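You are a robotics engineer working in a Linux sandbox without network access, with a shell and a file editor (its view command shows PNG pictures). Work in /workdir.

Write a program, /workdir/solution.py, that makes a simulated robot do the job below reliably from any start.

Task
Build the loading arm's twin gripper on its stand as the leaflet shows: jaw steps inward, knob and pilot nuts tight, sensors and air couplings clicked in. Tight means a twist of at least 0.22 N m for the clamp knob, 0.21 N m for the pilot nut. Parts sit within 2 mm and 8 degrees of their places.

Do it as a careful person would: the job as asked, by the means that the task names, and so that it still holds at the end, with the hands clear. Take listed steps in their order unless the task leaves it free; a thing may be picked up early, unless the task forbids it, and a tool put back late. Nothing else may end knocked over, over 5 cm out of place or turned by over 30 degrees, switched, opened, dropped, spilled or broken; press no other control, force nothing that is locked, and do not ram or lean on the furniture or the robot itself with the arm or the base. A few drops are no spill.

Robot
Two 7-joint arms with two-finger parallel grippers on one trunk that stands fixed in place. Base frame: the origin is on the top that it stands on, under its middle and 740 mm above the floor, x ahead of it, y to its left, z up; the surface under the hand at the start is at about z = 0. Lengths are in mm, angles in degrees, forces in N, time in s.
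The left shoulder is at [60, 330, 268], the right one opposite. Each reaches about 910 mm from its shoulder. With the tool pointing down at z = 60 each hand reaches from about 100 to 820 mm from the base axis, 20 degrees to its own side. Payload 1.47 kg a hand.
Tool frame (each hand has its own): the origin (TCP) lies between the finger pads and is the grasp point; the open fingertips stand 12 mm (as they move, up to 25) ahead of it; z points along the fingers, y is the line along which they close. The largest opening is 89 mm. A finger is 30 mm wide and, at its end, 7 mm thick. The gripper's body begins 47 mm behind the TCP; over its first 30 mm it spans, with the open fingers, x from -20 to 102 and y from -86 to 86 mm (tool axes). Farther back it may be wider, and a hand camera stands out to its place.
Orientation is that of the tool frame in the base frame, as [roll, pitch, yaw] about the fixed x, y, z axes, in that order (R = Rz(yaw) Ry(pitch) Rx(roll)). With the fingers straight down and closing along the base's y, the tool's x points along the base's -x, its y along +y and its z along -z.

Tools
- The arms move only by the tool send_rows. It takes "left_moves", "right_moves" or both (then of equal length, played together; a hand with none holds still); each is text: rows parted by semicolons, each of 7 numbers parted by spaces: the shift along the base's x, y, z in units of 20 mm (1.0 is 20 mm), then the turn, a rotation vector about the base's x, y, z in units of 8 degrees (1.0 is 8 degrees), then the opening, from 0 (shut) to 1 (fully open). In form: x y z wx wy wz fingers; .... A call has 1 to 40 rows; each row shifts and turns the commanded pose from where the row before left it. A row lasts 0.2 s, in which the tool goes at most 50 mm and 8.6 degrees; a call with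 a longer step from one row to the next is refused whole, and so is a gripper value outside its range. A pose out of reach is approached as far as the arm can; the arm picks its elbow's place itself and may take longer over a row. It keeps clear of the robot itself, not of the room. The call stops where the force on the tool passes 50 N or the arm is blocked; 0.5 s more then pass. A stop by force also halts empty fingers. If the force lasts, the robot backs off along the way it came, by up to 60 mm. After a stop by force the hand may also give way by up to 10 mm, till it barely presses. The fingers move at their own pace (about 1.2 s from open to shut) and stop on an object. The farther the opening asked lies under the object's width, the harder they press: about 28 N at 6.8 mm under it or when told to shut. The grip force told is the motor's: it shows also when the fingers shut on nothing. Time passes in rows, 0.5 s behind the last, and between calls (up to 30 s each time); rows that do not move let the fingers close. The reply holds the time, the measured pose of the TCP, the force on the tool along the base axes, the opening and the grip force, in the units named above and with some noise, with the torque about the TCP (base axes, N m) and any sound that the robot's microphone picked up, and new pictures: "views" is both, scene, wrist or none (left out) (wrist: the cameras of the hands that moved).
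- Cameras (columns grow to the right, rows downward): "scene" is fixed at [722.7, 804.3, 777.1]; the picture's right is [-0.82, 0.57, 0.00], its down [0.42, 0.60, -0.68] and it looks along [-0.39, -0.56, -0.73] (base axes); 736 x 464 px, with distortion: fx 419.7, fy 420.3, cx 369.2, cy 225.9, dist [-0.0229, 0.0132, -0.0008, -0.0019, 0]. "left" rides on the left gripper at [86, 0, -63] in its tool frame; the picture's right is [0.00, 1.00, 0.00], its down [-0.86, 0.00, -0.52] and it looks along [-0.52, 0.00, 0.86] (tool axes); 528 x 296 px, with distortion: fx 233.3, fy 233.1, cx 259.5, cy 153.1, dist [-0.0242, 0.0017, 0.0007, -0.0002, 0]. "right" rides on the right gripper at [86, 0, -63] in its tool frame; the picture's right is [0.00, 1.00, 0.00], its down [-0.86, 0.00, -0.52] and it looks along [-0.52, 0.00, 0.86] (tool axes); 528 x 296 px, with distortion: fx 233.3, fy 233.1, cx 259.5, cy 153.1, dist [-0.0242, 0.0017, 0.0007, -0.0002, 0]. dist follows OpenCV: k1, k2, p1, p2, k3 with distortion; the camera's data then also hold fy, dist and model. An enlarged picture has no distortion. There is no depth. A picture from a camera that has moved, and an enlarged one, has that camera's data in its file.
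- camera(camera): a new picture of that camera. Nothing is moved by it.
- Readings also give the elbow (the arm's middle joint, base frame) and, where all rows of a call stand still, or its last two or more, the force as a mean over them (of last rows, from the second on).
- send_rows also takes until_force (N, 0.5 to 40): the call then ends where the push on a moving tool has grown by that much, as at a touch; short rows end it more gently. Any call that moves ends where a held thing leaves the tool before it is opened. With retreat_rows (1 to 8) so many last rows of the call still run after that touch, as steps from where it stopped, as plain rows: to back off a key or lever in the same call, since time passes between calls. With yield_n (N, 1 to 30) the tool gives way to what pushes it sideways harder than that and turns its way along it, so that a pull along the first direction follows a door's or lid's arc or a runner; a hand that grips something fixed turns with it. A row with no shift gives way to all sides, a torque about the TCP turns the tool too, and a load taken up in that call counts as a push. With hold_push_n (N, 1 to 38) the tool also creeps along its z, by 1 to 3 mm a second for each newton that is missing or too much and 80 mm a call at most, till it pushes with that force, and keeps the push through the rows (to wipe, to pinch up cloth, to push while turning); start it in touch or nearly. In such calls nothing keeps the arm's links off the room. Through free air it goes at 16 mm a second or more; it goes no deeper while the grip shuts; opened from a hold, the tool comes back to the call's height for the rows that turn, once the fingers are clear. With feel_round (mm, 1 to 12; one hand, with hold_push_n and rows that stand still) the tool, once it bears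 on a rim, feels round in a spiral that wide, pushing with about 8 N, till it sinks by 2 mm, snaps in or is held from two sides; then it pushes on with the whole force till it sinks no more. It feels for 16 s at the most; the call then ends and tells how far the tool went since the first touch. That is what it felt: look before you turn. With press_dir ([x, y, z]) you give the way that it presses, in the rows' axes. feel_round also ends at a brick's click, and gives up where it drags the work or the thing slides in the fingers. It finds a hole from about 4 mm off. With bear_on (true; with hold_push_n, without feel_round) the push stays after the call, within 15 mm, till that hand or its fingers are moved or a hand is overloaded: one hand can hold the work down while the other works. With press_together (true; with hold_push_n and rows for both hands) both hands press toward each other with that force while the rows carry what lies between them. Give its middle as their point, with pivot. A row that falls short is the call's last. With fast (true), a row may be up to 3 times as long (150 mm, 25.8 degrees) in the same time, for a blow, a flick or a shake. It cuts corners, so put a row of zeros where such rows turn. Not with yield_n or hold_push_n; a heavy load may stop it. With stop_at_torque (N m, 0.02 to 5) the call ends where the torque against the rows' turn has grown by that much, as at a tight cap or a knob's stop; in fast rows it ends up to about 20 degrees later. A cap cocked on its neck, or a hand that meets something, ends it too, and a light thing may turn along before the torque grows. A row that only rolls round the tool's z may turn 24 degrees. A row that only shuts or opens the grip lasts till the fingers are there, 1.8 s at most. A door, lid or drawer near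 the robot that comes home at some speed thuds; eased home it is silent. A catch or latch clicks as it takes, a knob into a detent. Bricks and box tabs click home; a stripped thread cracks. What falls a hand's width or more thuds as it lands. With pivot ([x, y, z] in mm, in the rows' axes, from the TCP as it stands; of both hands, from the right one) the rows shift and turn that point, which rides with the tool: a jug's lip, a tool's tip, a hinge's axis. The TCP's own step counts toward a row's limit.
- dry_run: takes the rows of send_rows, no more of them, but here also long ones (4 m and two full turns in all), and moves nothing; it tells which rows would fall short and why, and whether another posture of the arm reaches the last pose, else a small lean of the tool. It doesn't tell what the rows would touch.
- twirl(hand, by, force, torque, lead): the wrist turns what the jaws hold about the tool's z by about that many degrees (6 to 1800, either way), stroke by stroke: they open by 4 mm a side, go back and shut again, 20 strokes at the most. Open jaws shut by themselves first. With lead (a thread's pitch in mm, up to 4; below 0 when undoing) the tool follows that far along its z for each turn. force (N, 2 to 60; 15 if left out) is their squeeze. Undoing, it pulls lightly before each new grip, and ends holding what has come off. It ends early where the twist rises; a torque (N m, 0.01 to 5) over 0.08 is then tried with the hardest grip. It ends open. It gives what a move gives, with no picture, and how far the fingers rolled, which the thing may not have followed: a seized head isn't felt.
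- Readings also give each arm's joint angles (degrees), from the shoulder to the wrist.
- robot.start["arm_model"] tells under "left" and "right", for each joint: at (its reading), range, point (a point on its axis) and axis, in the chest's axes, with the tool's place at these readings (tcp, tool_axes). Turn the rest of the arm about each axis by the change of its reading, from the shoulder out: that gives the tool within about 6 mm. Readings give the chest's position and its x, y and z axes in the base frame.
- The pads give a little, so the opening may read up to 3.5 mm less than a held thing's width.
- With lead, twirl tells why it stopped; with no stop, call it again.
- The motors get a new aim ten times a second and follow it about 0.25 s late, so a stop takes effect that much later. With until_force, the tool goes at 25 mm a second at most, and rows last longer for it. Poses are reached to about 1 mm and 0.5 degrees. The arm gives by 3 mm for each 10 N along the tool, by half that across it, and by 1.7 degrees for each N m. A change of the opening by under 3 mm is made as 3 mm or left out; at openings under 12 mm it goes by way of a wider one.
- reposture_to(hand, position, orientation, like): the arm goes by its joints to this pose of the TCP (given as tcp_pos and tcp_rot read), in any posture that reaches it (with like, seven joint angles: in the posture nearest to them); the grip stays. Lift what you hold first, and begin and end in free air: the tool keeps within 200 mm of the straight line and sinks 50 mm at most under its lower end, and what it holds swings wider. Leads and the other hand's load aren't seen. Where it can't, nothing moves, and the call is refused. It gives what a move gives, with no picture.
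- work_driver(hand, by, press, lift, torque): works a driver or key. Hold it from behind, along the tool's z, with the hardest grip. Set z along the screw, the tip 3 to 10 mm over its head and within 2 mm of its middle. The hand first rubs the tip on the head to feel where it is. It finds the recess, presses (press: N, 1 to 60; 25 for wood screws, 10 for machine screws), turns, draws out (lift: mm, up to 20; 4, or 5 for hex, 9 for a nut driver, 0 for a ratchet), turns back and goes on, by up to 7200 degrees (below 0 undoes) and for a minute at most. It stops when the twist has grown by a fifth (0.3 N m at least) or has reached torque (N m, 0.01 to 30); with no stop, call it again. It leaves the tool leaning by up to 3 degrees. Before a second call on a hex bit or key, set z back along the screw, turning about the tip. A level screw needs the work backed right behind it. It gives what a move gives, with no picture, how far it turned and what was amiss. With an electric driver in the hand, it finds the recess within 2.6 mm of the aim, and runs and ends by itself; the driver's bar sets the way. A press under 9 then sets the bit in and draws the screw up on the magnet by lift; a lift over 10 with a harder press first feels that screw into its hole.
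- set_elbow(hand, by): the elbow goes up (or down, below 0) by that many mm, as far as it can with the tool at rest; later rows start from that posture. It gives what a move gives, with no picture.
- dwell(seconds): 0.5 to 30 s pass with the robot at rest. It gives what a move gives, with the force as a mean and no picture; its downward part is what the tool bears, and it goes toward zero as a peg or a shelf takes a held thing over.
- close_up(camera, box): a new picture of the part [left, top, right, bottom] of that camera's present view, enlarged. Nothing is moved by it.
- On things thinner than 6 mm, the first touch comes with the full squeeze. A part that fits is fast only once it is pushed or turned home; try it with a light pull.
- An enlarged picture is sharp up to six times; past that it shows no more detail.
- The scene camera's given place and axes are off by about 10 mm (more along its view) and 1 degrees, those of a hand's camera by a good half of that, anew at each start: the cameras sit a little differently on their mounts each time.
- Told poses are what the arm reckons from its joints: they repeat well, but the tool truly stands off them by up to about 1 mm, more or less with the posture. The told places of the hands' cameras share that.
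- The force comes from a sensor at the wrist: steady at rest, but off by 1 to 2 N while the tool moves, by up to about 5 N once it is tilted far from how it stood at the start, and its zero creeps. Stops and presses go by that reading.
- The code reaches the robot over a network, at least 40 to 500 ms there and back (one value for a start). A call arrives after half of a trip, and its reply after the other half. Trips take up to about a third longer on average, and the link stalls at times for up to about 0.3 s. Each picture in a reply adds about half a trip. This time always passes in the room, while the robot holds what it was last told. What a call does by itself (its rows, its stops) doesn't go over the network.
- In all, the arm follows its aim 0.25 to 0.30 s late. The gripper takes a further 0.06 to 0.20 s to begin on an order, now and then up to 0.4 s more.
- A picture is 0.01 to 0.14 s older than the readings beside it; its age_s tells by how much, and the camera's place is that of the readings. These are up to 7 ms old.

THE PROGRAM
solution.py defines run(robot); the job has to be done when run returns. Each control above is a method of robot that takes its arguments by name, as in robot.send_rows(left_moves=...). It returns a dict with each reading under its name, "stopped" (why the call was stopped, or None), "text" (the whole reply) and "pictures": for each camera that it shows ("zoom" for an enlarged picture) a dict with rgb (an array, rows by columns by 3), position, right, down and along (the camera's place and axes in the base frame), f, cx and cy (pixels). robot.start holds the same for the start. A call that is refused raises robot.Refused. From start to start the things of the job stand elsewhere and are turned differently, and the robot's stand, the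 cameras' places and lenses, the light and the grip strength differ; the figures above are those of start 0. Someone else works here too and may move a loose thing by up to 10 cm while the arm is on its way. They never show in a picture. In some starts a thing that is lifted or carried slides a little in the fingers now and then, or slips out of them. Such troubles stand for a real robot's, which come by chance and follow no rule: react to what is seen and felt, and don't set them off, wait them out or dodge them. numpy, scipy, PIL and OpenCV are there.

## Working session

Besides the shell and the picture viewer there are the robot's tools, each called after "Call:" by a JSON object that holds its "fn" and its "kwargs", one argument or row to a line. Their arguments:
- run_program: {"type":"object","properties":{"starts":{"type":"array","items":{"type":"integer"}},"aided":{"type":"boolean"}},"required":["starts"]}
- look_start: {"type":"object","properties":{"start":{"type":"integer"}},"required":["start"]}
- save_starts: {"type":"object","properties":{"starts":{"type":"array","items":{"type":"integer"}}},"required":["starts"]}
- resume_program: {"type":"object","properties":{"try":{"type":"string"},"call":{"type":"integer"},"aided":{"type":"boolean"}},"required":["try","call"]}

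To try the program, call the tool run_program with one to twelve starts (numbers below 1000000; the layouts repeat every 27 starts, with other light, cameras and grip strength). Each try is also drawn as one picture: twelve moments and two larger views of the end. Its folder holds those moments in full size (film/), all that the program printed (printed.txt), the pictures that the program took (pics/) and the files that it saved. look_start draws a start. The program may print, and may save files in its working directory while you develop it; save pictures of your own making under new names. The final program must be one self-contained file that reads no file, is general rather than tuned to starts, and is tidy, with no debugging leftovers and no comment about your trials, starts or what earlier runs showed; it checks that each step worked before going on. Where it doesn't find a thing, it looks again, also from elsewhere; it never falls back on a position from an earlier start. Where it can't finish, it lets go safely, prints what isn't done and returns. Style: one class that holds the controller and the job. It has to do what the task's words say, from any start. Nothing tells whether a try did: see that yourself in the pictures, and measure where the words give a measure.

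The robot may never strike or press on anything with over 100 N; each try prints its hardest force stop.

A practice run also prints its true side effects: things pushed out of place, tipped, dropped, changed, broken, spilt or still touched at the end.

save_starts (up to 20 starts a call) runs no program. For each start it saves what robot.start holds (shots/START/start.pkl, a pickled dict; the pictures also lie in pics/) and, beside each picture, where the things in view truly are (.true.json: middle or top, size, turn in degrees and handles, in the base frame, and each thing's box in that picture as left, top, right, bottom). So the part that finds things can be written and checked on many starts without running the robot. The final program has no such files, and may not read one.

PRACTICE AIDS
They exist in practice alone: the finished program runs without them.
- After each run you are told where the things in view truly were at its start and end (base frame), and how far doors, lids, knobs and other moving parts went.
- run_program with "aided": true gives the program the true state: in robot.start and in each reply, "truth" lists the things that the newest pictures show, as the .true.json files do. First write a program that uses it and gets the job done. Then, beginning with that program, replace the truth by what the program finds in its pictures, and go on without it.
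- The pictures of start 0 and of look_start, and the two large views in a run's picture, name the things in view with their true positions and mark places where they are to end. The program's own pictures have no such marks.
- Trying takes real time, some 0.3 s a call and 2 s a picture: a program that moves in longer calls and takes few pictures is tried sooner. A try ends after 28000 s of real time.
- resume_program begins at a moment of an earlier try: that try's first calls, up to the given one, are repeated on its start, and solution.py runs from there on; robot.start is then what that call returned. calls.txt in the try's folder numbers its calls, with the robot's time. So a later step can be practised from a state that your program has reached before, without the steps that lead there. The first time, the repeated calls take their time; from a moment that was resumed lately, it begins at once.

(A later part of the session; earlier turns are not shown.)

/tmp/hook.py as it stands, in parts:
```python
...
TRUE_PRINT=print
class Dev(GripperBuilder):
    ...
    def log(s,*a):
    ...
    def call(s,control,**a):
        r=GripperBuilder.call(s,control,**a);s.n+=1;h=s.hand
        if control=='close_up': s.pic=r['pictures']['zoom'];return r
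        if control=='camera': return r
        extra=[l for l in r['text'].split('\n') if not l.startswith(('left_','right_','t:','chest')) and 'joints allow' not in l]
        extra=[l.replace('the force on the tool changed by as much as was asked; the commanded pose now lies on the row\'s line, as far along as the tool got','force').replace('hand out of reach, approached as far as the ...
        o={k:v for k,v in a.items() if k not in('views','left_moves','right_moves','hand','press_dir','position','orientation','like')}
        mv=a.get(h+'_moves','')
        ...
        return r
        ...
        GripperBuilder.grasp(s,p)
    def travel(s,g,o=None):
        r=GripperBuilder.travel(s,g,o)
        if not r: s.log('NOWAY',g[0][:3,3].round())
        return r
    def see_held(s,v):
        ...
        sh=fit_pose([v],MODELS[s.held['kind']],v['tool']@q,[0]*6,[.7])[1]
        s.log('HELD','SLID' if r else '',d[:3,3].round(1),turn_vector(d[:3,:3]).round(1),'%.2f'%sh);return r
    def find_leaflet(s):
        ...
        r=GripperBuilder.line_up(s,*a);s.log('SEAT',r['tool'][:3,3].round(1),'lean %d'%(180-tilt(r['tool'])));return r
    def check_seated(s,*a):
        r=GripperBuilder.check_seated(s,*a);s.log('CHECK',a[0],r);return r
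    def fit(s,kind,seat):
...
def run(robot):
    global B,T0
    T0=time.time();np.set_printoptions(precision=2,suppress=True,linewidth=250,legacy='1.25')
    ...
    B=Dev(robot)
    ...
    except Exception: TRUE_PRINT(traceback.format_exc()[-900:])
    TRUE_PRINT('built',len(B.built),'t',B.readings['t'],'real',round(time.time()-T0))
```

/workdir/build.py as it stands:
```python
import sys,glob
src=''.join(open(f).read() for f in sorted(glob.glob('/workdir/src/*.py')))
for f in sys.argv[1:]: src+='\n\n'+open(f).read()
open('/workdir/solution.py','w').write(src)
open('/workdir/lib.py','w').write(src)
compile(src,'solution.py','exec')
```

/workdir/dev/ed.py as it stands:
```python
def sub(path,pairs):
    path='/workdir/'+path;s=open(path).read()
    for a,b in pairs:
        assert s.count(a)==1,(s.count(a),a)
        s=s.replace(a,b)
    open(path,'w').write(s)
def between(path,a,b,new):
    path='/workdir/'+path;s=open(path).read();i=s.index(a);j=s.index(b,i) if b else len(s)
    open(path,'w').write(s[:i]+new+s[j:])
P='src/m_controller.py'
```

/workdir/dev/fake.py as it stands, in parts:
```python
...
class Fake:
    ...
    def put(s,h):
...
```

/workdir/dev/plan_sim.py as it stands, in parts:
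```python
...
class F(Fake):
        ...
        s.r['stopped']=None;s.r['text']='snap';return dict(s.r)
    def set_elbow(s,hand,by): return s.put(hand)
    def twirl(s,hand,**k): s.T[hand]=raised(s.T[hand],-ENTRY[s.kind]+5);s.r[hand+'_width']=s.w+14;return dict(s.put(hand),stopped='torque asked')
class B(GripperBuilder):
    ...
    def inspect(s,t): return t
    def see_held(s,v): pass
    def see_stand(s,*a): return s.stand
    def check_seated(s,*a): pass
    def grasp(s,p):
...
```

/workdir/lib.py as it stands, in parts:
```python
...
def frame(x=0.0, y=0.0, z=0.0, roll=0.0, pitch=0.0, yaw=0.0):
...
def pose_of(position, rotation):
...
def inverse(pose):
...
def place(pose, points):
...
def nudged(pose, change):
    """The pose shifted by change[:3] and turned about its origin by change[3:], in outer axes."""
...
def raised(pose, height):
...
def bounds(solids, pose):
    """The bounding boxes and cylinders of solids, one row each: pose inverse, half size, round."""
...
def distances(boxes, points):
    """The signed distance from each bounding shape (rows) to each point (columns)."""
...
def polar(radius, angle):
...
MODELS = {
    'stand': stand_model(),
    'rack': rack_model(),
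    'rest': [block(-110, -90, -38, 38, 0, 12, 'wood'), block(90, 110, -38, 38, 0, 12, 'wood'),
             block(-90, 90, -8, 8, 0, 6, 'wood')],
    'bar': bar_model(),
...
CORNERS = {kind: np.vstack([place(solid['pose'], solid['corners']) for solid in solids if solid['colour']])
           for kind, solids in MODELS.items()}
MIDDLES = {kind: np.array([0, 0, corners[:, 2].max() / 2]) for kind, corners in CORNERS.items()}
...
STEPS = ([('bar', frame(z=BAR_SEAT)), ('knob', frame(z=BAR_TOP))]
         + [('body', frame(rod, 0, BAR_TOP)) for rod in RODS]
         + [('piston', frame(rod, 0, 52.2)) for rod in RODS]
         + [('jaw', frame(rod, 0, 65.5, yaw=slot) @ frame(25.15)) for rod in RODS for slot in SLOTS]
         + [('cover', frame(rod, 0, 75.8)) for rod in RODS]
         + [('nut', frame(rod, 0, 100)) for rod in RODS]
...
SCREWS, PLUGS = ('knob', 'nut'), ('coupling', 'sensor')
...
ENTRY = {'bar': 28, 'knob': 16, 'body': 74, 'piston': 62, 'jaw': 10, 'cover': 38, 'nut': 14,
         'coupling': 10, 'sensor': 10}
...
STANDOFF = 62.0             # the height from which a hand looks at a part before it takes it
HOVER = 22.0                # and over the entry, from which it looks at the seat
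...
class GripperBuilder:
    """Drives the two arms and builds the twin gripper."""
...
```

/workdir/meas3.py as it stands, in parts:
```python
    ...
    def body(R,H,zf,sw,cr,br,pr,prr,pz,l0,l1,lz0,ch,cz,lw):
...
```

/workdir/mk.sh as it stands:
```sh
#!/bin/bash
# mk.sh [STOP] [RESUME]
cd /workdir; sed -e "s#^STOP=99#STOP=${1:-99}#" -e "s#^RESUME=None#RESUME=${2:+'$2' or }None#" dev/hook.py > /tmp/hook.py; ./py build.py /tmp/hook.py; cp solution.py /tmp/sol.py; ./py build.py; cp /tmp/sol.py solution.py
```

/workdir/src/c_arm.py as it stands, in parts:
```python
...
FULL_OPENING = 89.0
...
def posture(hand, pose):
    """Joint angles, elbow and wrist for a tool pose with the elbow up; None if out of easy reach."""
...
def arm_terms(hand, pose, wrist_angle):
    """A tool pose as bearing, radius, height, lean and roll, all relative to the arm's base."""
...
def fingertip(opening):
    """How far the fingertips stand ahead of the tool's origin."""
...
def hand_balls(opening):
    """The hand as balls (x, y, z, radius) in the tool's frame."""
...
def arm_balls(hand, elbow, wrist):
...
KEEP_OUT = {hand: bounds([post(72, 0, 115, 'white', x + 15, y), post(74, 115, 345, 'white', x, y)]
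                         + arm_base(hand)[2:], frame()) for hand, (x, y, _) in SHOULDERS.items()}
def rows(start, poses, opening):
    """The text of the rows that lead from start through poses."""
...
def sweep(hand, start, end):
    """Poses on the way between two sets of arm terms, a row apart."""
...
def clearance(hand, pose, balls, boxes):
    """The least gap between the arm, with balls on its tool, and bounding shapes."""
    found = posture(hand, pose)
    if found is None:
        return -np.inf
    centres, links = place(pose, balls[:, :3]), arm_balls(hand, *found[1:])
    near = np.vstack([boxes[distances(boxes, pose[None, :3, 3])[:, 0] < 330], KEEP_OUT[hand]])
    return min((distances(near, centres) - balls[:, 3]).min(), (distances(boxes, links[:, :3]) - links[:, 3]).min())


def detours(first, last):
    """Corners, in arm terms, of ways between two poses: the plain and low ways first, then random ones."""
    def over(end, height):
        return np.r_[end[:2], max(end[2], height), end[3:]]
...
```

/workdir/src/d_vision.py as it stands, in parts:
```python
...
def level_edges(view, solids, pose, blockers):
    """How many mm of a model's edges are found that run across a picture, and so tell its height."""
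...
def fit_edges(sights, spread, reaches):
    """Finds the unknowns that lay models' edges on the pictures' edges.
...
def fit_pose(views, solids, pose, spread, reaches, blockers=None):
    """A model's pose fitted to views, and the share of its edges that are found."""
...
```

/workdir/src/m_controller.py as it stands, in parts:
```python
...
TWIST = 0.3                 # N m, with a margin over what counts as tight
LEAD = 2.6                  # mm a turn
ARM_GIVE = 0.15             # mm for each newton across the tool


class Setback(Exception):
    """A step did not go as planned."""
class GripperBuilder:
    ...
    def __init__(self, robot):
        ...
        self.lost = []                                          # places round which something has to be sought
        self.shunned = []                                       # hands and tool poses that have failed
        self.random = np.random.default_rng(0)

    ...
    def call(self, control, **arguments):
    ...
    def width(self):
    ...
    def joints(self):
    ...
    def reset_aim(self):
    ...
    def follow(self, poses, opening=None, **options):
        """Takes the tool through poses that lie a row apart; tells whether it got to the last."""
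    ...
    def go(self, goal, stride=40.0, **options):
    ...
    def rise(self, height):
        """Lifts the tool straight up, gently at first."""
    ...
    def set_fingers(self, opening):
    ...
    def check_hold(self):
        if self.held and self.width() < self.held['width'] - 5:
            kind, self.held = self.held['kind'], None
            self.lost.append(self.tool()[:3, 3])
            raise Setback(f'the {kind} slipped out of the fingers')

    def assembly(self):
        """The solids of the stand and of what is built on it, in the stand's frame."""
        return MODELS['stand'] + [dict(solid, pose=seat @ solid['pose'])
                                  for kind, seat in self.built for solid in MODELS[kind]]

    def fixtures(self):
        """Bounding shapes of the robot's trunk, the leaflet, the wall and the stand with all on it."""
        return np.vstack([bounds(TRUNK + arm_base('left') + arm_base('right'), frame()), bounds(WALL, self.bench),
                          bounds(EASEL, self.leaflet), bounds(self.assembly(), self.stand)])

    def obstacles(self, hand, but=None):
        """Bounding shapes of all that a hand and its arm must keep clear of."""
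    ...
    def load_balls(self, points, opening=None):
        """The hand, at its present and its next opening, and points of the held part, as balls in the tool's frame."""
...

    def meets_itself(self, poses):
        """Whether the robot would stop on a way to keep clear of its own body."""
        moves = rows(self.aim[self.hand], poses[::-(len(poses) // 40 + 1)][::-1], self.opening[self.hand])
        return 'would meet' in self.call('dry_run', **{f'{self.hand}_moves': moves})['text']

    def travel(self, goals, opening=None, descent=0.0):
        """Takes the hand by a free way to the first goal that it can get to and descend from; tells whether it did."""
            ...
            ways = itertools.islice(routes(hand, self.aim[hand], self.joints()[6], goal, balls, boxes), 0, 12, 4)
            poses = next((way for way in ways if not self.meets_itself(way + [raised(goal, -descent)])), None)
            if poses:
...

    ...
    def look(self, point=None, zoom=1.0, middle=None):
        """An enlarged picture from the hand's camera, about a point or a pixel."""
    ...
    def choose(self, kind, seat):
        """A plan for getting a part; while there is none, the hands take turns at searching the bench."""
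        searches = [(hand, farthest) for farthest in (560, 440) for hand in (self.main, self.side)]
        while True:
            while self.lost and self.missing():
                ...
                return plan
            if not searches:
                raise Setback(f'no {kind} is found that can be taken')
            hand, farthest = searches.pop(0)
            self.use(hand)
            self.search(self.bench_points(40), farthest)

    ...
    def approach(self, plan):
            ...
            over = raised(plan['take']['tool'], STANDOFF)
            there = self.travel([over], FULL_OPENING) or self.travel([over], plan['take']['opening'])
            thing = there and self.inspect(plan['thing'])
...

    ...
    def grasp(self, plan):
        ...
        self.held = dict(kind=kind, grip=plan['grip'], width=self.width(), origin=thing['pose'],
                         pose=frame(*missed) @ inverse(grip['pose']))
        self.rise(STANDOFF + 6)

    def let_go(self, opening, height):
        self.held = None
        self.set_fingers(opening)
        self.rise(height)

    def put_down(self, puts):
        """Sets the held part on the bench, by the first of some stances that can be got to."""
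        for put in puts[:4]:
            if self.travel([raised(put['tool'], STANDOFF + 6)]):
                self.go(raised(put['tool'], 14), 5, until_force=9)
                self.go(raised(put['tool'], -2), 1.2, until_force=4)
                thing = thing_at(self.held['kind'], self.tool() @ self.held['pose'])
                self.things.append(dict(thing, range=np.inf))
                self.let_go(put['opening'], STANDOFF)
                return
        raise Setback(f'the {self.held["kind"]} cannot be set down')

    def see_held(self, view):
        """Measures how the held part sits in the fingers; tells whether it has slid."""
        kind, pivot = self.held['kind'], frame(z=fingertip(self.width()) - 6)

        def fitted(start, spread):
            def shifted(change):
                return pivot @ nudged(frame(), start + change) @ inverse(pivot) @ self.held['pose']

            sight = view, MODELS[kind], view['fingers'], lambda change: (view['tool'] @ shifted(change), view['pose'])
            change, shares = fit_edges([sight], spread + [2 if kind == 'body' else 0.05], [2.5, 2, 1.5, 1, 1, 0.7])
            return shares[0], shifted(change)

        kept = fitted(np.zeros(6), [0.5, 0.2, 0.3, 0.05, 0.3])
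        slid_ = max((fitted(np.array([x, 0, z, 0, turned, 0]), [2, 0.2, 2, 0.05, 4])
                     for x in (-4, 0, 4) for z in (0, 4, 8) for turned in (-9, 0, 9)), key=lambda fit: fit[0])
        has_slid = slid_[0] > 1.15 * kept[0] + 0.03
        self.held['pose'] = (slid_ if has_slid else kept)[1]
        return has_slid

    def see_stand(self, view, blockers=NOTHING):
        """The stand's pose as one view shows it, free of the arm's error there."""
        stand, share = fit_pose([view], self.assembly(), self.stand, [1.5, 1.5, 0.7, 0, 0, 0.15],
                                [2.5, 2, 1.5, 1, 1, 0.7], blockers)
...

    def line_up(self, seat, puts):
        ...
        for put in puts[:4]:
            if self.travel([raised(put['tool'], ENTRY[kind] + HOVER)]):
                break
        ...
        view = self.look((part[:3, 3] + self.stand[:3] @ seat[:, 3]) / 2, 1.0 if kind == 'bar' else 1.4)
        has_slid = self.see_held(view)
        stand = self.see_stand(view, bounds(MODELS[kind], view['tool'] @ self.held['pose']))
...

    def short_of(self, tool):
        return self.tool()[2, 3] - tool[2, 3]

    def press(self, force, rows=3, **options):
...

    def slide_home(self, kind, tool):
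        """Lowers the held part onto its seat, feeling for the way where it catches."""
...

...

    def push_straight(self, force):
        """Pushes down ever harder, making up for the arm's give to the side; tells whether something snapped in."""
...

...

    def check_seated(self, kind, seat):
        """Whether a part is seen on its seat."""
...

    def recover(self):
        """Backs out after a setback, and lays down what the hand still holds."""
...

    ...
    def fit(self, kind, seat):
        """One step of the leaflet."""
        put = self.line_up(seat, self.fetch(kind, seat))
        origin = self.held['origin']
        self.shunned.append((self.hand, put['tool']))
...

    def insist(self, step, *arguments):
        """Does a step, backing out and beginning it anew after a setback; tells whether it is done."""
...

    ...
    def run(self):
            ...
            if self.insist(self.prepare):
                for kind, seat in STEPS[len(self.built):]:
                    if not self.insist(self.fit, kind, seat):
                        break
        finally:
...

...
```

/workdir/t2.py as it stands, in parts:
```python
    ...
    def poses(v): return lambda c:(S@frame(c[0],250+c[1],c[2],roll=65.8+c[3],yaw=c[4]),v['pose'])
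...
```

```bash
cd /workdir && for r in 012_start0 012_start2 012_start5 012_start7 012_start4; do echo == $r; grep -B1 ' twirl ' runs/$r/log.txt | grep -v '^--' | sed -e "s/{[^}]*}//" -e 's/stopped: the twist at the wrist rose to/T/' | cut -c1-170; done; grep -h PRINT runs/012_start*/log.txt | cut -d' ' -f4- | sort | uniq -c
```

```text
== 012_start0
74 219  . send_ 8  [366.8 198.3  87.4] F [-0.6, 0.4, -0.6] w 35.2 J3 -18 J7 -2 
75 286  . twirl 1  [367.4 197.6  83.2] F [-0.3, 0.3, 0.2] w 53.2 J3 -61 J7 -175 ['fingers rolled: 1090.0', 'strokes: 7']
76 350  . twirl 1  [367.1 198.7  80.7] F [-0.6, 0.3, 0.3] w 52.0 J3 -63 J7 -175 ['fingers rolled: 900.0', 'strokes: 6']
77 397  . twirl 1  [367.3 198.6  80. ] F [-0.1, 0.3, 0.4] w 52.0 J3 -29 J7 -30 ['fingers rolled: 364.0', 'strokes: 5', 'T the torque asked for']
321 1110  . send_ 8  [427.9 257.6 139.7] F [-0.6, 0.1, -0.8] w 27.6 J3 2 J7 10 
322 1173  . twirl 1  [428.1 258.3 135. ] F [-0.5, -0.2, -0.2] w 42.0 J3 -11 J7 -157 ['fingers rolled: 1070.0', 'strokes: 7']
323 1236  . twirl 1  [427.2 258.2 131.1] F [-0.6, -0.1, 0.0] w 41.6 J3 -10 J7 -158 ['fingers rolled: 900.0', 'strokes: 6']
324 1271  . twirl 1  [427.3 258.5 129.5] F [-0.8, -0.1, 0.0] w 41.6 J3 1 J7 -37 ['fingers rolled: 285.0', 'strokes: 4', 'T the torque asked for']
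395 1527  . send_ 8  [308.1 137.4 144.6] F [-1.4, 0.6, 0.0] w 27.6 J3 -22 J7 2 ['stopped in row 8 (left hand): force']
396 1592  . twirl 1  [306.9 138.8 140. ] F [-1.1, -0.2, 0.0] w 42.0 J3 -57 J7 -175 ['fingers rolled: 1100.0', 'strokes: 7']
397 1654  . twirl 1  [307.6 137.6 136.7] F [-1.4, 0.0, 0.1] w 41.6 J3 -57 J7 -175 ['fingers rolled: 900.0', 'strokes: 6']
398 1700  . twirl 1  [307.2 137.8 135.7] F [-1.2, 0.0, -0.1] w 41.6 J3 -2 J7 6 ['fingers rolled: 378.0', 'strokes: 5', 'T the torque asked for']
== 012_start2
82 198  . send_ 7  [367.2 269.2  91.5] F [0.0, 0.3, 0.1] w 35.2 J3 -17 J7 2 ['stopped in row 7 (left hand): force']
83 264  . twirl 1  [367.7 269.   88.7] F [0.8, 0.1, 0.0] w 53.1 J3 -62 J7 -175 ['fingers rolled: 1100.0', 'strokes: 7']
84 330  . twirl 1  [367.9 268.4  87. ] F [0.2, 0.3, -0.1] w 53.1 J3 -64 J7 -174 ['fingers rolled: 900.0', 'strokes: 6']
85 376  . twirl 1  [367.7 268.8  86.6] F [0.5, 0.1, -0.5] w 52.0 J3 -28 J7 -33 ['fingers rolled: 363.0', 'strokes: 5', 'T the torque asked for']
302 876  . send_ 8  [427.3 328.6 143.8] F [0.9, -0.3, -0.6] w 27.5 J3 0 J7 0 ['stopped in row 8 (left hand): force']
303 940  . twirl 1  [427.3 328.  139.9] F [0.9, -0.4, 0.7] w 41.9 J3 -16 J7 -155 ['fingers rolled: 1060.0', 'strokes: 7']
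304 1002  . twirl 1  [427.  328.5 135.3] F [1.0, -0.8, 0.2] w 41.6 J3 -16 J7 -156 ['fingers rolled: 900.0', 'strokes: 6']
305 1046  . twirl 1  [426.8 328.5 133.4] F [1.0, -0.5, -0.1] w 41.6 J3 1 J7 7 ['fingers rolled: 362.0', 'strokes: 5', 'T the torque asked for']
319 1073  . send_ 8  [307.4 208.5 141.4] F [0.7, -0.5, -1.0] w 27.5 J3 10 J7 -9 
320 1138  . twirl 1  [306.5 208.7 134.9] F [0.9, -0.5, -0.6] w 41.6 J3 -44 J7 -175 ['fingers rolled: 1100.0', 'strokes: 7']
321 1200  . twirl 1  [307.5 208.2 131.3] F [0.8, -0.5, -0.3] w 41.6 J3 -47 J7 -175 ['fingers rolled: 900.0', 'strokes: 6']
322 1236  . twirl 1  [307.5 208.7 129.8] F [1.2, -0.1, -0.8] w 41.6 J3 -19 J7 -76 ['fingers rolled: 284.0', 'strokes: 4', 'T the torque asked for']
== 012_start5
81 198  . send_ 8  [368.4 267.2  91.1] F [-0.7, 0.5, 0.4] w 36.0 J3 -9 J7 0 ['stopped in row 8 (left hand): force']
82 265  . twirl 1  [367.5 267.5  89. ] F [0.2, 0.4, -0.3] w 54.1 J3 -61 J7 -175 ['fingers rolled: 1100.0', 'strokes: 7']
83 329  . twirl 1  [367.8 267.5  87.4] F [0.2, 0.2, -0.3] w 54.1 J3 -64 J7 -175 ['fingers rolled: 900.0', 'strokes: 6']
84 376  . twirl 1  [367.7 268.6  86.2] F [0.0, 0.3, -0.4] w 54.1 J3 -10 J7 8 ['fingers rolled: 382.0', 'strokes: 5', 'T the torque asked for']
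315 938  . send_ 8  [428.7 327.5 144. ] F [-0.9, 1.2, 0.1] w 27.5 J3 -31 J7 8 ['stopped in row 8 (left hand): force']
316 1002  . twirl 1  [428.4 327.4 141.1] F [-0.4, 0.5, -0.2] w 41.7 J3 -63 J7 -175 ['fingers rolled: 1100.0', 'strokes: 7']
317 1065  . twirl 1  [428.4 327.8 137.7] F [-0.2, 0.5, 0.1] w 41.7 J3 -65 J7 -175 ['fingers rolled: 900.0', 'strokes: 6']
318 1110  . twirl 1  [428.3 327.8 136.5] F [-0.3, 0.7, -0.2] w 41.7 J3 -33 J7 -32 ['fingers rolled: 362.0', 'strokes: 5', 'T the torque asked for']
== 012_start7
96 252  . send_ 8  [ 366.7 -268.7   90.7] F [0.0, -0.6, 0.1] w 36.0 J3 0 J7 -4 ['stopped in row 8 (right hand): force']
97 319  . twirl 1  [ 366.8 -269.2   86.7] F [0.1, -0.1, -0.1] w 54.0 J3 50 J7 174 ['fingers rolled: 1100.0', 'strokes: 7']
98 380  . twirl 1  [ 368.  -268.6   86.8] F [0.4, -0.1, 0.1] w 53.6 J3 76 J7 173 ['fingers rolled: 184.0', 'strokes: 6']
99 444  . twirl 1  [ 367.3 -268.5   83.9] F [0.0, -0.4, 0.0] w 53.3 J3 61 J7 175 ['fingers rolled: 880.0', 'strokes: 6']
100 480  . twirl 1  [ 367.8 -269.1   83. ] F [-0.2, -0.3, 0.1] w 53.3 J3 29 J7 45 ['fingers rolled: 205.0', 'strokes: 4', 'T the torque asked for']
296 1012  . send_ 8  [ 307.1 -209.4  144.2] F [-1.7, -0.2, 0.2] w 28.1 J3 14 J7 -13 ['stopped in row 8 (right hand): force']
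297 1078  . twirl 1  [ 306.  -208.2  140.4] F [-1.1, -0.3, 0.4] w 41.9 J3 49 J7 175 ['fingers rolled: 1110.0', 'strokes: 7']
298 1140  . twirl 1  [ 307.7 -208.8  137.6] F [-1.2, -0.3, 0.4] w 41.9 J3 48 J7 175 ['fingers rolled: 900.0', 'strokes: 6']
299 1186  . twirl 1  [ 307.7 -208.6  136.6] F [-1.2, 0.0, 0.0] w 42.5 J3 19 J7 49 ['fingers rolled: 362.0', 'strokes: 5', 'T the torque asked for']
312 1216  . send_ 8  [ 427.7 -328.6  141.1] F [-1.6, -0.2, -1.0] w 27.5 J3 9 J7 -2 
313 1282  . twirl 1  [ 427.7 -329.   136.3] F [-1.0, 0.1, -0.2] w 42.5 J3 64 J7 175 ['fingers rolled: 1100.0', 'strokes: 7']
314 1345  . twirl 1  [ 428.8 -329.3  132.2] F [-1.1, 0.4, 0.2] w 41.6 J3 66 J7 175 ['fingers rolled: 900.0', 'strokes: 6']
315 1381  . twirl 1  [ 427.8 -328.8  131.6] F [-0.9, 0.6, 0.0] w 41.6 J3 28 J7 9 ['fingers rolled: 231.0', 'strokes: 4', 'T the torque asked for']
== 012_start4
      1 Not fitted: nut, coupling, coupling, sensor, sensor.
      2 Not fitted: sensor.
      7 Setback: no nut can be got.
     11 Setback: no sensor is found that can be taken.
      1 Setback: the coupling slipped out of the fingers.
      1 Setback: the jaw does not go home.
      1 Setback: the left arm finds no way to rest.
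      6 Setback: the right arm finds no way to rest.
      1 The twin gripper is built.
```

```bash
cd /workdir && for r in runs/012_start*; do echo == $r; grep -B3 'slipped' $r/log.txt | cut -c1-260; done; tail -5 runs/012_start5/printed.txt
```

```text
== runs/012_start0
== runs/012_start1
== runs/012_start10
== runs/012_start2
330 1254  . send_ 1  [ 325.1 -123.    28.2] F [1.2, -0.5, 0.0] w 14.1 J3 5 J7 52 
331 1255  . send_ 6  [ 324.5 -122.9   96.8] F [0.8, -0.6, -0.9] w 14.1 J3 6 J7 52 
332 1261  . send_ 26  [465.5 586.3  96.1] F [0.9, -0.2, -0.1] w 0.0 J3 -27 J7 -39 ['stopped in row 23 (left hand): the held thing left the tool; the commanded pose is now the measured one']
332 1261 PRINT Setback: the coupling slipped out of the fingers.
== runs/012_start4
== runs/012_start5
== runs/012_start7
== runs/012_start8
538 Setback: the right arm finds no way to rest.
548 Setback: the right arm finds no way to rest.
558 Setback: the right arm finds no way to rest.
558 Not fitted: nut, coupling, coupling, sensor, sensor.
built 15 t 2544.4 real 4639
```

```bash
cd /workdir && cat > /tmp/e1.py <<'EOF'
from ed import *
sub('src/c_arm.py',[('''    found = posture(hand, pose)
    if found is None:
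        return -np.inf
    centres, links = place(pose, balls[:, :3]), arm_balls(hand, *found[1:])
    near = np.vstack([boxes[distances(boxes, pose[None, :3, 3])[:, 0] < 330], KEEP_OUT[hand]])
    return min((distances(near, centres) - balls[:, 3]).min(), (distances(boxes, links[:, :3]) - links[:, 3]).min())
''','''    near = np.vstack([boxes[distances(boxes, pose[None, :3, 3])[:, 0] < 330], KEEP_OUT[hand]])
    room, found = (distances(near, place(pose, balls[:, :3])) - balls[:, 3]).min(), posture(hand, pose)
    if found is None:
        return min(room, -1.0)
    links = arm_balls(hand, *found[1:])
    return min(room, (distances(boxes, links[:, :3]) - links[:, 3]).min())
'''),('"""The least gap between the arm, with balls on its tool, and bounding shapes."""','"""The least gap between the arm, with balls on its tool, and bounding shapes; below 0 out of reach."""')])
sub(P,[
('''    def meets_itself(self, poses):
        """Whether the robot would stop on a way to keep clear of its own body."""
        moves = rows(self.aim[self.hand], poses[::-(len(poses) // 40 + 1)][::-1], self.opening[self.hand])
''','''    def meets_itself(self, poses, opening=None):
        """Whether the robot would stop on a way to keep clear of its own body."""
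        moves = rows(self.aim[self.hand], poses[::-(len(poses) // 40 + 1)][::-1], opening or self.width())
'''),
("if not self.meets_itself(way + [raised(goal, -descent)])), None)","if not self.meets_itself(way + [raised(goal, -descent)], opening)), None)"),
("there = self.travel([over], FULL_OPENING) or self.travel([over], plan['take']['opening'])",
 "there = any(self.travel([over], opening, STANDOFF) for opening in (FULL_OPENING, plan['take']['opening']))"),
("if self.travel([raised(put['tool'], STANDOFF + 6)]):","if self.travel([raised(put['tool'], STANDOFF + 6)], descent=STANDOFF + 6):"),
("if self.travel([raised(put['tool'], ENTRY[kind] + HOVER)]):","if self.travel([raised(put['tool'], ENTRY[kind] + HOVER)], descent=ENTRY[kind] + HOVER):"),
('''        searches = [(hand, farthest) for farthest in (560, 440) for hand in (self.main, self.side)]
        while True:''','''        while True:'''),
('''            if not searches:
                raise Setback(f'no {kind} is found that can be taken')
            hand, farthest = searches.pop(0)
''','''            if not self.searches:
                raise Setback(f'no {kind} is found that can be taken')
            hand, farthest = self.searches.pop(0)
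'''),
('''        self.shunned = []                                       # hands and tool poses that have failed
''','''        self.searches = []                                      # the searches of the bench that a step has left
        self.shunned = []                                       # hands and tool poses that have failed
'''),
('''                for kind, seat in STEPS[len(self.built):]:
''','''                for kind, seat in STEPS[len(self.built):]:
                    self.searches = [(hand, reach) for reach in (560, 440, 360) for hand in (self.main, self.side)]
'''),
('''                         pose=frame(*missed) @ inverse(grip['pose']))
        self.rise(STANDOFF + 6)
''','''                         pose=frame(*missed) @ inverse(grip['pose']))
        self.lift_clear()

    def lift_clear(self):
        """Lifts the held part off its place, drawing it away from whatever stands close to it."""
        start, boxes = self.aim[self.hand], self.obstacles(self.hand)
        balls = self.load_balls(CORNERS[self.held['kind']])

        def way(shift):
            return [frame(*shift * min(height / 2 - 1, 1), height) @ start for height in (2, 3, 4, 10, 18, 28, 42, 56, 68)]

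        def merit(shift):
            rooms = [clearance(self.hand, pose, balls, boxes) for pose in way(shift)[1:]]
            return np.minimum(rooms, 3).sum() - np.hypot(*shift) / 8

        shifts = [np.array(polar(length, angle)) for length in (4, 9, 16) for angle in range(0, 360, 45)]
        self.follow(way(max([np.zeros(2)] + shifts, key=merit)))
'''),
])
between(P,'    def see_held(self, view):','    def see_stand(','''    def see_held(self, view):
        """Measures how the held part sits; returns by how much it has sunk and turned between the pads."""
        kind, pivot = self.held['kind'], frame(z=fingertip(self.width()) - 6)

        def fitted(start, spread):
            def shifted(change):
                return pivot @ nudged(frame(), start + change) @ inverse(pivot) @ self.held['pose']

            sight = view, MODELS[kind], view['fingers'], lambda change: (view['tool'] @ shifted(change), view['pose'])
            change, shares = fit_edges([sight], spread + [2 if kind == 'body' else 0.05], [2.5, 2, 1.5, 1, 1, 0.7])
            return dict(pose=shifted(change), share=shares[0], slide=np.abs(start + change)[[2, 4]],
                        edges=level_edges(view, MODELS[kind], view['tool'] @ shifted(change), view['fingers']))

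        kept = dict(fitted(np.zeros(6), [0.4, 0.2, 0.3, 0.05, 0.3]), slide=np.zeros(2))
        moved = max((fitted(np.array([0, 0, sunk, 0, turned, 0]), [0.15 + abs(turned) / 40, 0.2, 2, 0.05, 3])
                     for sunk in (0, 3.5, 7) for turned in (0, -4, 4, -8, 8, -16, 16, -24, 24, -32, 32)),
                    key=lambda fit: fit['edges'])
        best = moved if moved['edges'] > 1.6 * kept['edges'] + 3 else kept
        self.held['pose'] = best['pose']
        return best['slide'] if best['share'] > 0.27 else np.full(2, np.inf)

''')
between(P,'        has_slid = self.see_held(view)','    def short_of(','''        sunk, turned = self.see_held(view)
        stand = self.see_stand(view, bounds(MODELS[kind], view['tool'] @ self.held['pose']))
        tool = stand @ seat @ spin @ inverse(self.held['pose'])
        if sunk or turned:
            room = clearance(self.hand, tool, hand_balls(round(self.width()) + 4), self.obstacles(self.hand))
            if room < 0 or sunk > 3 or turned > (8 if kind == 'bar' else 1.5 if kind in SCREWS + ('jaw',) else 4):
                raise Setback(f'the {kind} has slid in the fingers')
        return dict(put, tool=tool)

''')
between(P,'    def slide_home(','    def push_straight(','''    def lower(self, tool, force):
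        """Lowers the held part over a tool pose till it bears; tells whether it got down to that pose."""
        self.go(raised(tool, -8), 2.5, until_force=force)
        return abs(self.short_of(tool)) < 2.5

    def slide_home(self, kind, tool):
        """Lowers the held part along its guide, feeling for the way where it catches."""
        twists = {'bar': (0.4, -0.4, 0.9, -0.9), 'body': (2, -2, 4.5, -4.5)}.get(kind, (0, 0))
        for twist in (0, 0, *twists):
            if self.lower(tool, 12):
                return
            if twist:
                tool, last = nudged(tool, np.r_[np.zeros(5), twist]), tool
                self.go(raised(tool, self.short_of(tool) + 3))
                if self.lower(tool, 12):
                    return
                tool = last
            else:
                self.press(12, feel_round=3)
                if self.lower(pose_of(np.r_[self.tool()[:2, 3], tool[2, 3]], tool[:3, :3]), 14):
                    return
            self.go(raised(tool, self.short_of(tool) + 3))
        raise Setback(f'the {kind} does not go home')

    def slot_home(self, kind, tool):
        """Lowers the held jaw into its slot, shifting it across where it lands on the rim and along on the pin."""
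        axes, shift = (tool @ self.held['pose'])[:3, :2], np.zeros(2)
        trials = [itertools.cycle(step * np.array([1, -1, 0, 2, -2])) for step in (1.0, 0.75)]
        for _ in range(12):
            aim = frame(*axes @ shift) @ tool
            self.follow([raised(aim, min(self.short_of(tool) + 3, ENTRY[kind] + 5))] * 3)
            if self.lower(aim, 7):
                return
            if self.short_of(tool) < 0:
                break
            on_rim = int(self.short_of(tool) > 8.7)
            shift[on_rim] = next(trials[on_rim])
        raise Setback(f'the {kind} does not go home')

    def screw_home(self, kind, tool):
        """Sets the held part on its thread, turns it back a little, then on till it is tight."""
        self.go(raised(tool, ENTRY[kind] - 5), 1.5, until_force=5)
        if self.short_of(tool) > ENTRY[kind] + 2.5:
            raise Setback(f'the {kind} does not meet its thread')
        terms = arm_terms(self.hand, self.aim[self.hand], self.joints()[6])
        self.follow(sweep(self.hand, terms, np.r_[terms[:5], max(terms[5], 75)]))
        held, self.held, turned = self.held, None, 0.0
        for _ in range(6):
            reply = self.twirl(1800, torque=TWIST, lead=LEAD)
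            turned += reply['fingers rolled']
            if 'torque asked' in (reply['stopped'] or ''):
                break
            height = max(ENTRY[kind] - 2 - LEAD * turned / 360, 0)
            self.go(pose_of(raised(tool, height)[:3, 3], self.aim[self.hand][:3, :3]), until_force=6)
        else:
            turned = -turned
        if turned < FEWEST_TURNS * 360:
            for _ in range(4):
                self.twirl(-1800, lead=-LEAD)
                if self.width() < held['width'] + 3:
                    self.held, self.opening[self.hand] = held, 0
                    break
            raise Setback(f'the {kind} does not run down its thread and get tight')

    def twirl(self, by, **options):
        reply = self.call('twirl', hand=self.hand, by=by, force=20, **options)
        self.reset_aim()
        self.opening[self.hand] = self.width()
        return reply

''')
between(P,'    def check_seated(','    def recover(','''    def seen_height(self, kind, seat):
        """How far over its seat a part is seen to be; None if it is not seen there."""
        view = self.look(place(self.stand @ seat, MIDDLES[kind]), 1.0 if kind == 'bar' else 1.8)
        stand = self.see_stand(view, bounds(MODELS[kind], self.stand @ seat))
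        blockers, fits = np.vstack([bounds(self.assembly(), stand), view['fingers']]), []
        for height in (0, 3.5, 6.5, 9.5, 13):
            pose, share = fit_pose([view], MODELS[kind], stand @ raised(seat, height), [0.3, 0.3, 0.7, 0.5, 0.5, 1.5],
                                   [2, 1.5, 1, 1, 0.7], blockers)
            fits.append((share * level_edges(view, MODELS[kind], pose, blockers) * (1 if height else 1.35), share, height))
        _, share, height = max(fits)
        return height if share > 0.4 else None

    def confirm(self, seat, held, put):
        """Makes sure by sight, or else by feel, that a part has stayed on its seat; takes it back if it stands proud."""
        kind = held['kind']
        height = self.seen_height(kind, seat)
        if height == 0:
            return
        self.go(raised(put['tool'], height or 0), 4, until_force=7)
        self.set_fingers(0)
        if abs(self.width() - held['width']) > 3:
            self.lost.append(put['tool'][:3, 3])
            raise Setback(f'the {kind} is not on its seat')
        self.held = held
        if height or not self.lower(put['tool'], 7):
            raise Setback(f'the {kind} stands proud of its seat')
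        self.let_go(put['opening'], ENTRY[kind] + HOVER + 10)

''')
between(P,'        origin = self.held[\'origin\']','    def insist(','''        held = self.held
        self.shunned.append((self.hand, put['tool']))
        self.go(raised(put['tool'], ENTRY[kind] + 6), 8)
        home = (self.screw_home if kind in SCREWS else self.click_home if kind in PLUGS
                else self.slot_home if kind == 'jaw' else self.slide_home)
        home(kind, put['tool'])
        self.let_go(max(put['opening'], self.width()), ENTRY[kind] + HOVER + 10)
        if kind not in SCREWS + PLUGS:
            self.confirm(seat, held, put)
        self.built.append((kind, seat))
        self.shunned.pop()
        if kind == 'bar':
            self.lost.append(held['origin'][:3, 3])

''')
sub(P,[("LEAD = 2.6                  # mm a turn\n","LEAD = 2.6                  # mm a turn\nFEWEST_TURNS = 3.5          # a thread that is tight sooner is crossed\n")])
EOF
./py /tmp/e1.py && ./py build.py && grep -n "def slide_home" -A24 src/m_controller.py | head -5; grep -h "fingers rolled" runs/012_start0/calls.txt | head -3 | cut -c1-400; cat dev/h_self.py | head -30; cat runs/013_start0/printed.txt | head -20 | cut -c1-400
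```

```text
586:    def slide_home(self, kind, tool):
587-        """Lowers the held part along its guide, feeling for the way where it catches."""
588-        twists = {'bar': (0.4, -0.4, 0.9, -0.9), 'body': (2, -2, 4.5, -4.5)}.get(kind, (0, 0))
589-        for twist in (0, 0, *twists):
590-            if self.lower(tool, 12):
import pickle
def run(robot):
    np.set_printoptions(precision=1,suppress=True)
    B=GripperBuilder(robot);B.find_stand()
    for B.hand in (B.main,B.side): B.unwind()
    B.park();B.hand=h=B.main;B.mounts[h]=CAMERA_MOUNT
    rnd=np.random.default_rng(int(abs(B.tool(h)[0,3]*10)));out=[]
    inward=-1 if h=='left' else 1
    for target,centre,neutral in (('own',SHOULDERS[h],[inward*20,380,260,0,0,0]),('other',SHOULDERS[other(h)],[inward*60,450,260,0,0,0]),('trunk',np.zeros(3),[inward*40,420,260,0,0,0])):
        ok=B.travel([arm_pose(h,neutral)],40)
        k=0
        while k<(170 if target!='trunk' else 70):
            a={'own':rnd.uniform(-110,110),'other':-inward*rnd.uniform(-10,100),'trunk':-inward*rnd.uniform(-40,90)}[target]
            d=np.r_[polar(1,a),0];z=rnd.choice([20,40,90,160])
            lean=rnd.choice([0,0,10,20,30,45,60]);ld=a+rnd.uniform(-100,100)
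            R=turn(lean*np.r_[polar(1,ld+90),0])@frame(yaw=rnd.uniform(0,360))[:3,:3]@DOWNWARD[:3,:3]
            far=pose_of(centre*[1,1,0]+d*300+z*UP,R);near=pose_of(centre*[1,1,0]+d*60+z*UP,R)
            if posture(h,far) is None or posture(h,blend(far,near,.5)) is None: continue
            if clearance(h,far,hand_balls(40),np.vstack([bounds(TRUNK,frame()),OWN_BASE[other(h)]]))<50: continue
            way=sweep(h,arm_terms(h,B.aim[h],B.joints()[6]),arm_terms(h,far,posture(h,far)[0][6]))
            way=way[::-3][::-1]
            op=rnd.choice([25,45,89])
            try: r=robot.dry_run(**{h+'_moves':rows(B.aim[h],way+[near],op)})
            except robot.Refused as e: print(e);k+=1;continue
            if len(out)<3: print(r)
            out.append(dict(hand=h,target=target,far=far,near=near,n=len(way),opening=op,text=r['text'],idle=B.tool(other(h)),idle_joints=B.readings[other(h)+'_joint angles']));k+=1
    pickle.dump(out,open('self.pk','wb'))
{'stopped': None, 'text': "left hand would fall short: row 6 (row 6: the arm would meet the robot's body; short by 79.0 mm and 0.0 degrees; no clear posture reaches the last pose from here)", 'left hand would fall short': "row 6 (row 6: the arm would meet the robot's body; short by 79.0 mm and 0.0 degrees; no clear posture reaches the last pose from here)", 'pictures': {}}
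{'stopped': None, 'text': "left hand would fall short: row 7 (row 7: the arm would meet the robot's body; short by 70.0 mm and 0.0 degrees; no clear posture reaches the last pose from here)", 'left hand would fall short': "row 7 (row 7: the arm would meet the robot's body; short by 70.0 mm and 0.0 degrees; no clear posture reaches the last pose from here)", 'pictures': {}}
{'stopped': None, 'text': "left hand would fall short: row 9 (row 9: the arm would meet the robot's body; short by 69.0 mm and 0.0 degrees; no clear posture reaches the last pose from here)", 'left hand would fall short': "row 9 (row 9: the arm would meet the robot's body; short by 69.0 mm and 0.0 degrees; no clear posture reaches the last pose from here)", 'pictures': {}}
```

```bash
cd /workdir && cat > /tmp/e2.py <<'EOF'
from ed import *
between(P,'    def slide_home(','    def slot_home(','''    def slide_home(self, kind, tool):
        """Lowers the held part along its guide, feeling for the way or turning a little where it catches."""
        for twist in (0, 0, *{'bar': (0.4, -0.4, 0.9, -0.9), 'body': (2, -2, 4.5, -4.5)}.get(kind, (0,))):
            aim = nudged(tool, np.r_[np.zeros(5), twist])
            self.go(raised(aim, min(self.short_of(tool) + 3, ENTRY[kind] + 6)), 8)
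            if self.lower(aim, 12):
                return
            if not twist:
                self.press(12, feel_round=3)
                if self.lower(pose_of(np.r_[self.tool()[:2, 3], tool[2, 3]], tool[:3, :3]), 14):
                    return
        raise Setback(f'the {kind} does not go home')

''')
sub(P,[("if self.lower(aim, 7):","if self.lower(aim, 10):")])
between(P,"        held, self.held, turned = self.held, None, 0.0","    def twirl(",'''        held, self.held, turned = self.held, None, 0.0
        for _ in range(6):
            reply = self.twirl(1800, torque=TWIST, lead=LEAD)
            turned += reply.get('fingers rolled', 0)
            if 'torque asked' in (reply['stopped'] or ''):
                if turned > FEWEST_TURNS * 360:
                    return
                break
            height = max(ENTRY[kind] - 2 - LEAD * turned / 360, 0)
            self.go(pose_of(raised(tool, height)[:3, 3], self.aim[self.hand][:3, :3]), until_force=6)
        for _ in range(4):
            self.twirl(-1800, lead=-LEAD)
            if self.width() < held['width'] + 3:
                self.held, self.opening[self.hand] = held, 0
                break
        raise Setback(f'the {kind} does not run down its thread and get tight')

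''')
sub('dev/hook.py',[("if control=='camera': return r","if control=='camera': return r\n        if control=='dry_run':\n            if 'short' in r['text']: s.log(' . dry',r['text'][:170])\n            return r"),
("def travel(s,g,o=None):\n        r=GripperBuilder.travel(s,g,o)","def travel(s,g,*a,**k):\n        r=GripperBuilder.travel(s,g,*a,**k)"),
("s.log('HELD','SLID' if r else '',","s.log('HELD','SLID %s'%r if r.any() else '',"),
("def check_seated(s,*a):\n        r=GripperBuilder.check_seated(s,*a)","def seen_height(s,*a):\n        r=GripperBuilder.seen_height(s,*a)"),
("TRUE_PRINT('built',len(B.built),'t',B.readings['t'],'real',round(time.time()-T0))","import resource;TRUE_PRINT('built',len(B.built),'t',B.readings['t'],'real',round(time.time()-T0),'MB',resource.getrusage(resource.RUSAGE_SELF).ru_maxrss//1024)"),
])
sub('dev/plan_sim.py',[("    def set_elbow(s,hand,by): return s.put(hand)","    def set_elbow(s,hand,by): return s.put(hand)\n    def dry_run(s,**k): return dict(text='',stopped=None)"),
("stopped='torque asked')","**{'stopped':'torque asked','fingers rolled':2300})"),
("    def see_held(s,v): pass","    def see_held(s,v): return 0,0\n    def lower(s,t,f): s.go(t);return True"),
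("    def check_seated(s,*a): pass","    def seen_height(s,*a): return 0"),
("def travel(s,g,o=None):\n        r=GripperBuilder.travel(s,g,o)","def travel(s,g,*a,**k):\n        r=GripperBuilder.travel(s,g,*a,**k)")])
EOF
./py /tmp/e2.py && ./py build.py && (./py dev/plan_sim.py 0 1 2 3 4 > /tmp/p1.txt 2>&1 & ./py dev/plan_sim.py 5 6 7 8 11 > /tmp/p2.txt 2>&1; wait; cat /tmp/p1.txt /tmp/p2.txt)
```

```text
The twin gripper is built.
0 left 133s cpu 873s sim ba:27 kn*:54L30 kn:3 bo:8 bo:8 pi:23 pi:23 ja:23 ja:27 ja:48 ja*:53L19 ja:16 ja*:61L19 ja:15 ja*:49L19 ja:14 co:22 co:22 nu*:51L10 nu:7 nu*:46L10 nu:7 co*:141L3 co:91L63 co*:158L33 co:93L63 se:113L52 ! ! ! ! ! ! se*:211L30 se:86L63
The twin gripper is built.
1 right 75s cpu 839s sim ba:26 kn:12 bo:10 bo*:39L19 bo:2 pi:23 pi:23 ja:25 ja:26 ja:33 ja*:81L40 ja:15 ja*:57L19 ja:15 ja*:55L19 ja:14 co*:56L19 co:15 co*:43L10 co:14 nu:14 nu:16 co*:133L6 co:93L63 co*:129L3 co:91L63 se*:113L3 se:84L63 se*:114L3 se:84L62
The twin gripper is built.
2 left 60s cpu 700s sim ba:30 kn:12 bo:11 bo:12 pi:21 pi:21 ja:24 ja:26 ja:36 ja:41 ja*:46L10 ja:13 ja*:62L19 ja:13 co:22 co:21 nu:17 nu:19 co:95L63 co*:134L3 co:92L63 se:103L52 se/S*:126L3 se:100L62
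Not fitted: jaw, cover, cover, nut, nut, coupling, coupling, sensor, sensor.
FAIL  jaw [array([272., 392.,   0.])]
3 right 28s cpu 371s sim ba:36 kn*:42L19 kn:2 bo*:39L19 bo:2 bo*:48L19 bo:2 pi:24 pi:22 ja:21 ja:22 ja:23 ja:21 ja:27
The twin gripper is built.
4 left 82s cpu 666s sim ba:104L7 kn:12 bo:10 bo:9 pi:22 pi:23 ja:19 ja:25 ja:23 ja:26 ja*:61L30 ja:15 ! ja*:69L30 ja:15 co:22 co:22 nu:15 nu*:57L19 nu:8 co:94L63 co:98L63 se:97L62 se*:127L17 se:85L62
Not fitted: nut, coupling, coupling, sensor, sensor.
FAIL  nut [array([ 153., -167.,    0.])]
5 left 81s cpu 506s sim ba:29 kn:10 bo:9 bo:10 pi:25 pi:22 ja:24 ja:41 ja:54 ja*:96L30 ja:15 ja*:51L19 ja:15 ! ja*:90L30 ja:16 co:23 ! co*:46L10 co:14 nu:16
Not fitted: sensor.
FAIL  sensor [array([-115.,   71.,    9.])]
6 left 67s cpu 674s sim ba:30 kn:10 bo:9 bo*:81L40 bo:4 pi:23 pi:22 ja:21 ja:23 ja:24 ja:25 ja:26 ja:46 co:26 ! co*:46L10 co:14 nu:16 nu:16 co*:130L3 co:91L63 co*:136L3 co:92L63 se*:119L3 se:85L63
Setback: the jaw cannot be brought over its seat.
Setback: the jaw cannot be brought over its seat.
Setback: the jaw cannot be brought over its seat.
Setback: the jaw cannot be brought over its seat.
Setback: the jaw cannot be brought over its seat.
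Setback: the jaw cannot be brought over its seat.
Not fitted: jaw, cover, cover, nut, nut, coupling, coupling, sensor, sensor.
7 right 39s cpu 501s sim ba:25 kn*:34L10 kn:1 bo:10 bo*:47L19 bo:2 pi:25 pi:23 ja:22 ja:23 ja:24 ja:32 ja:39 ja:55 ! ja:43 ! ja:43 ! ja:43 ! ja:43 ! ja:43 !
The twin gripper is built.
8 left 58s cpu 752s sim ba:94L22 kn:11 bo:9 bo:12 pi:23 pi:22 ja:22 ja:23 ja:38 ja:42 ja*:128L30 ja:17 ja*:45L10 ja:12 co:22 co:22 nu:16 nu:15 co*:131L3 co:91L63 co*:130L6 co:92L63 se*:127L23 se:85L63 se*:121L7 se:85L63
The twin gripper is built.
11 left 87s cpu 763s sim ba:41 kn:14 bo:11 bo:9 pi:23 pi:23 ja:25 ja:26 ja:32 ja:22 ! ja*:68L30 ja:17 ja*:52L19 ja:16 co:25 ! co*:55L19 co:15 nu:15 nu:19 co*:126L3 co:91L63 co*:160L36 co:94L63 se:91L52 se/S*:125L3 se:103L62
```

```bash
cd /workdir && ./mk.sh 0
```

```text
(no output)
```

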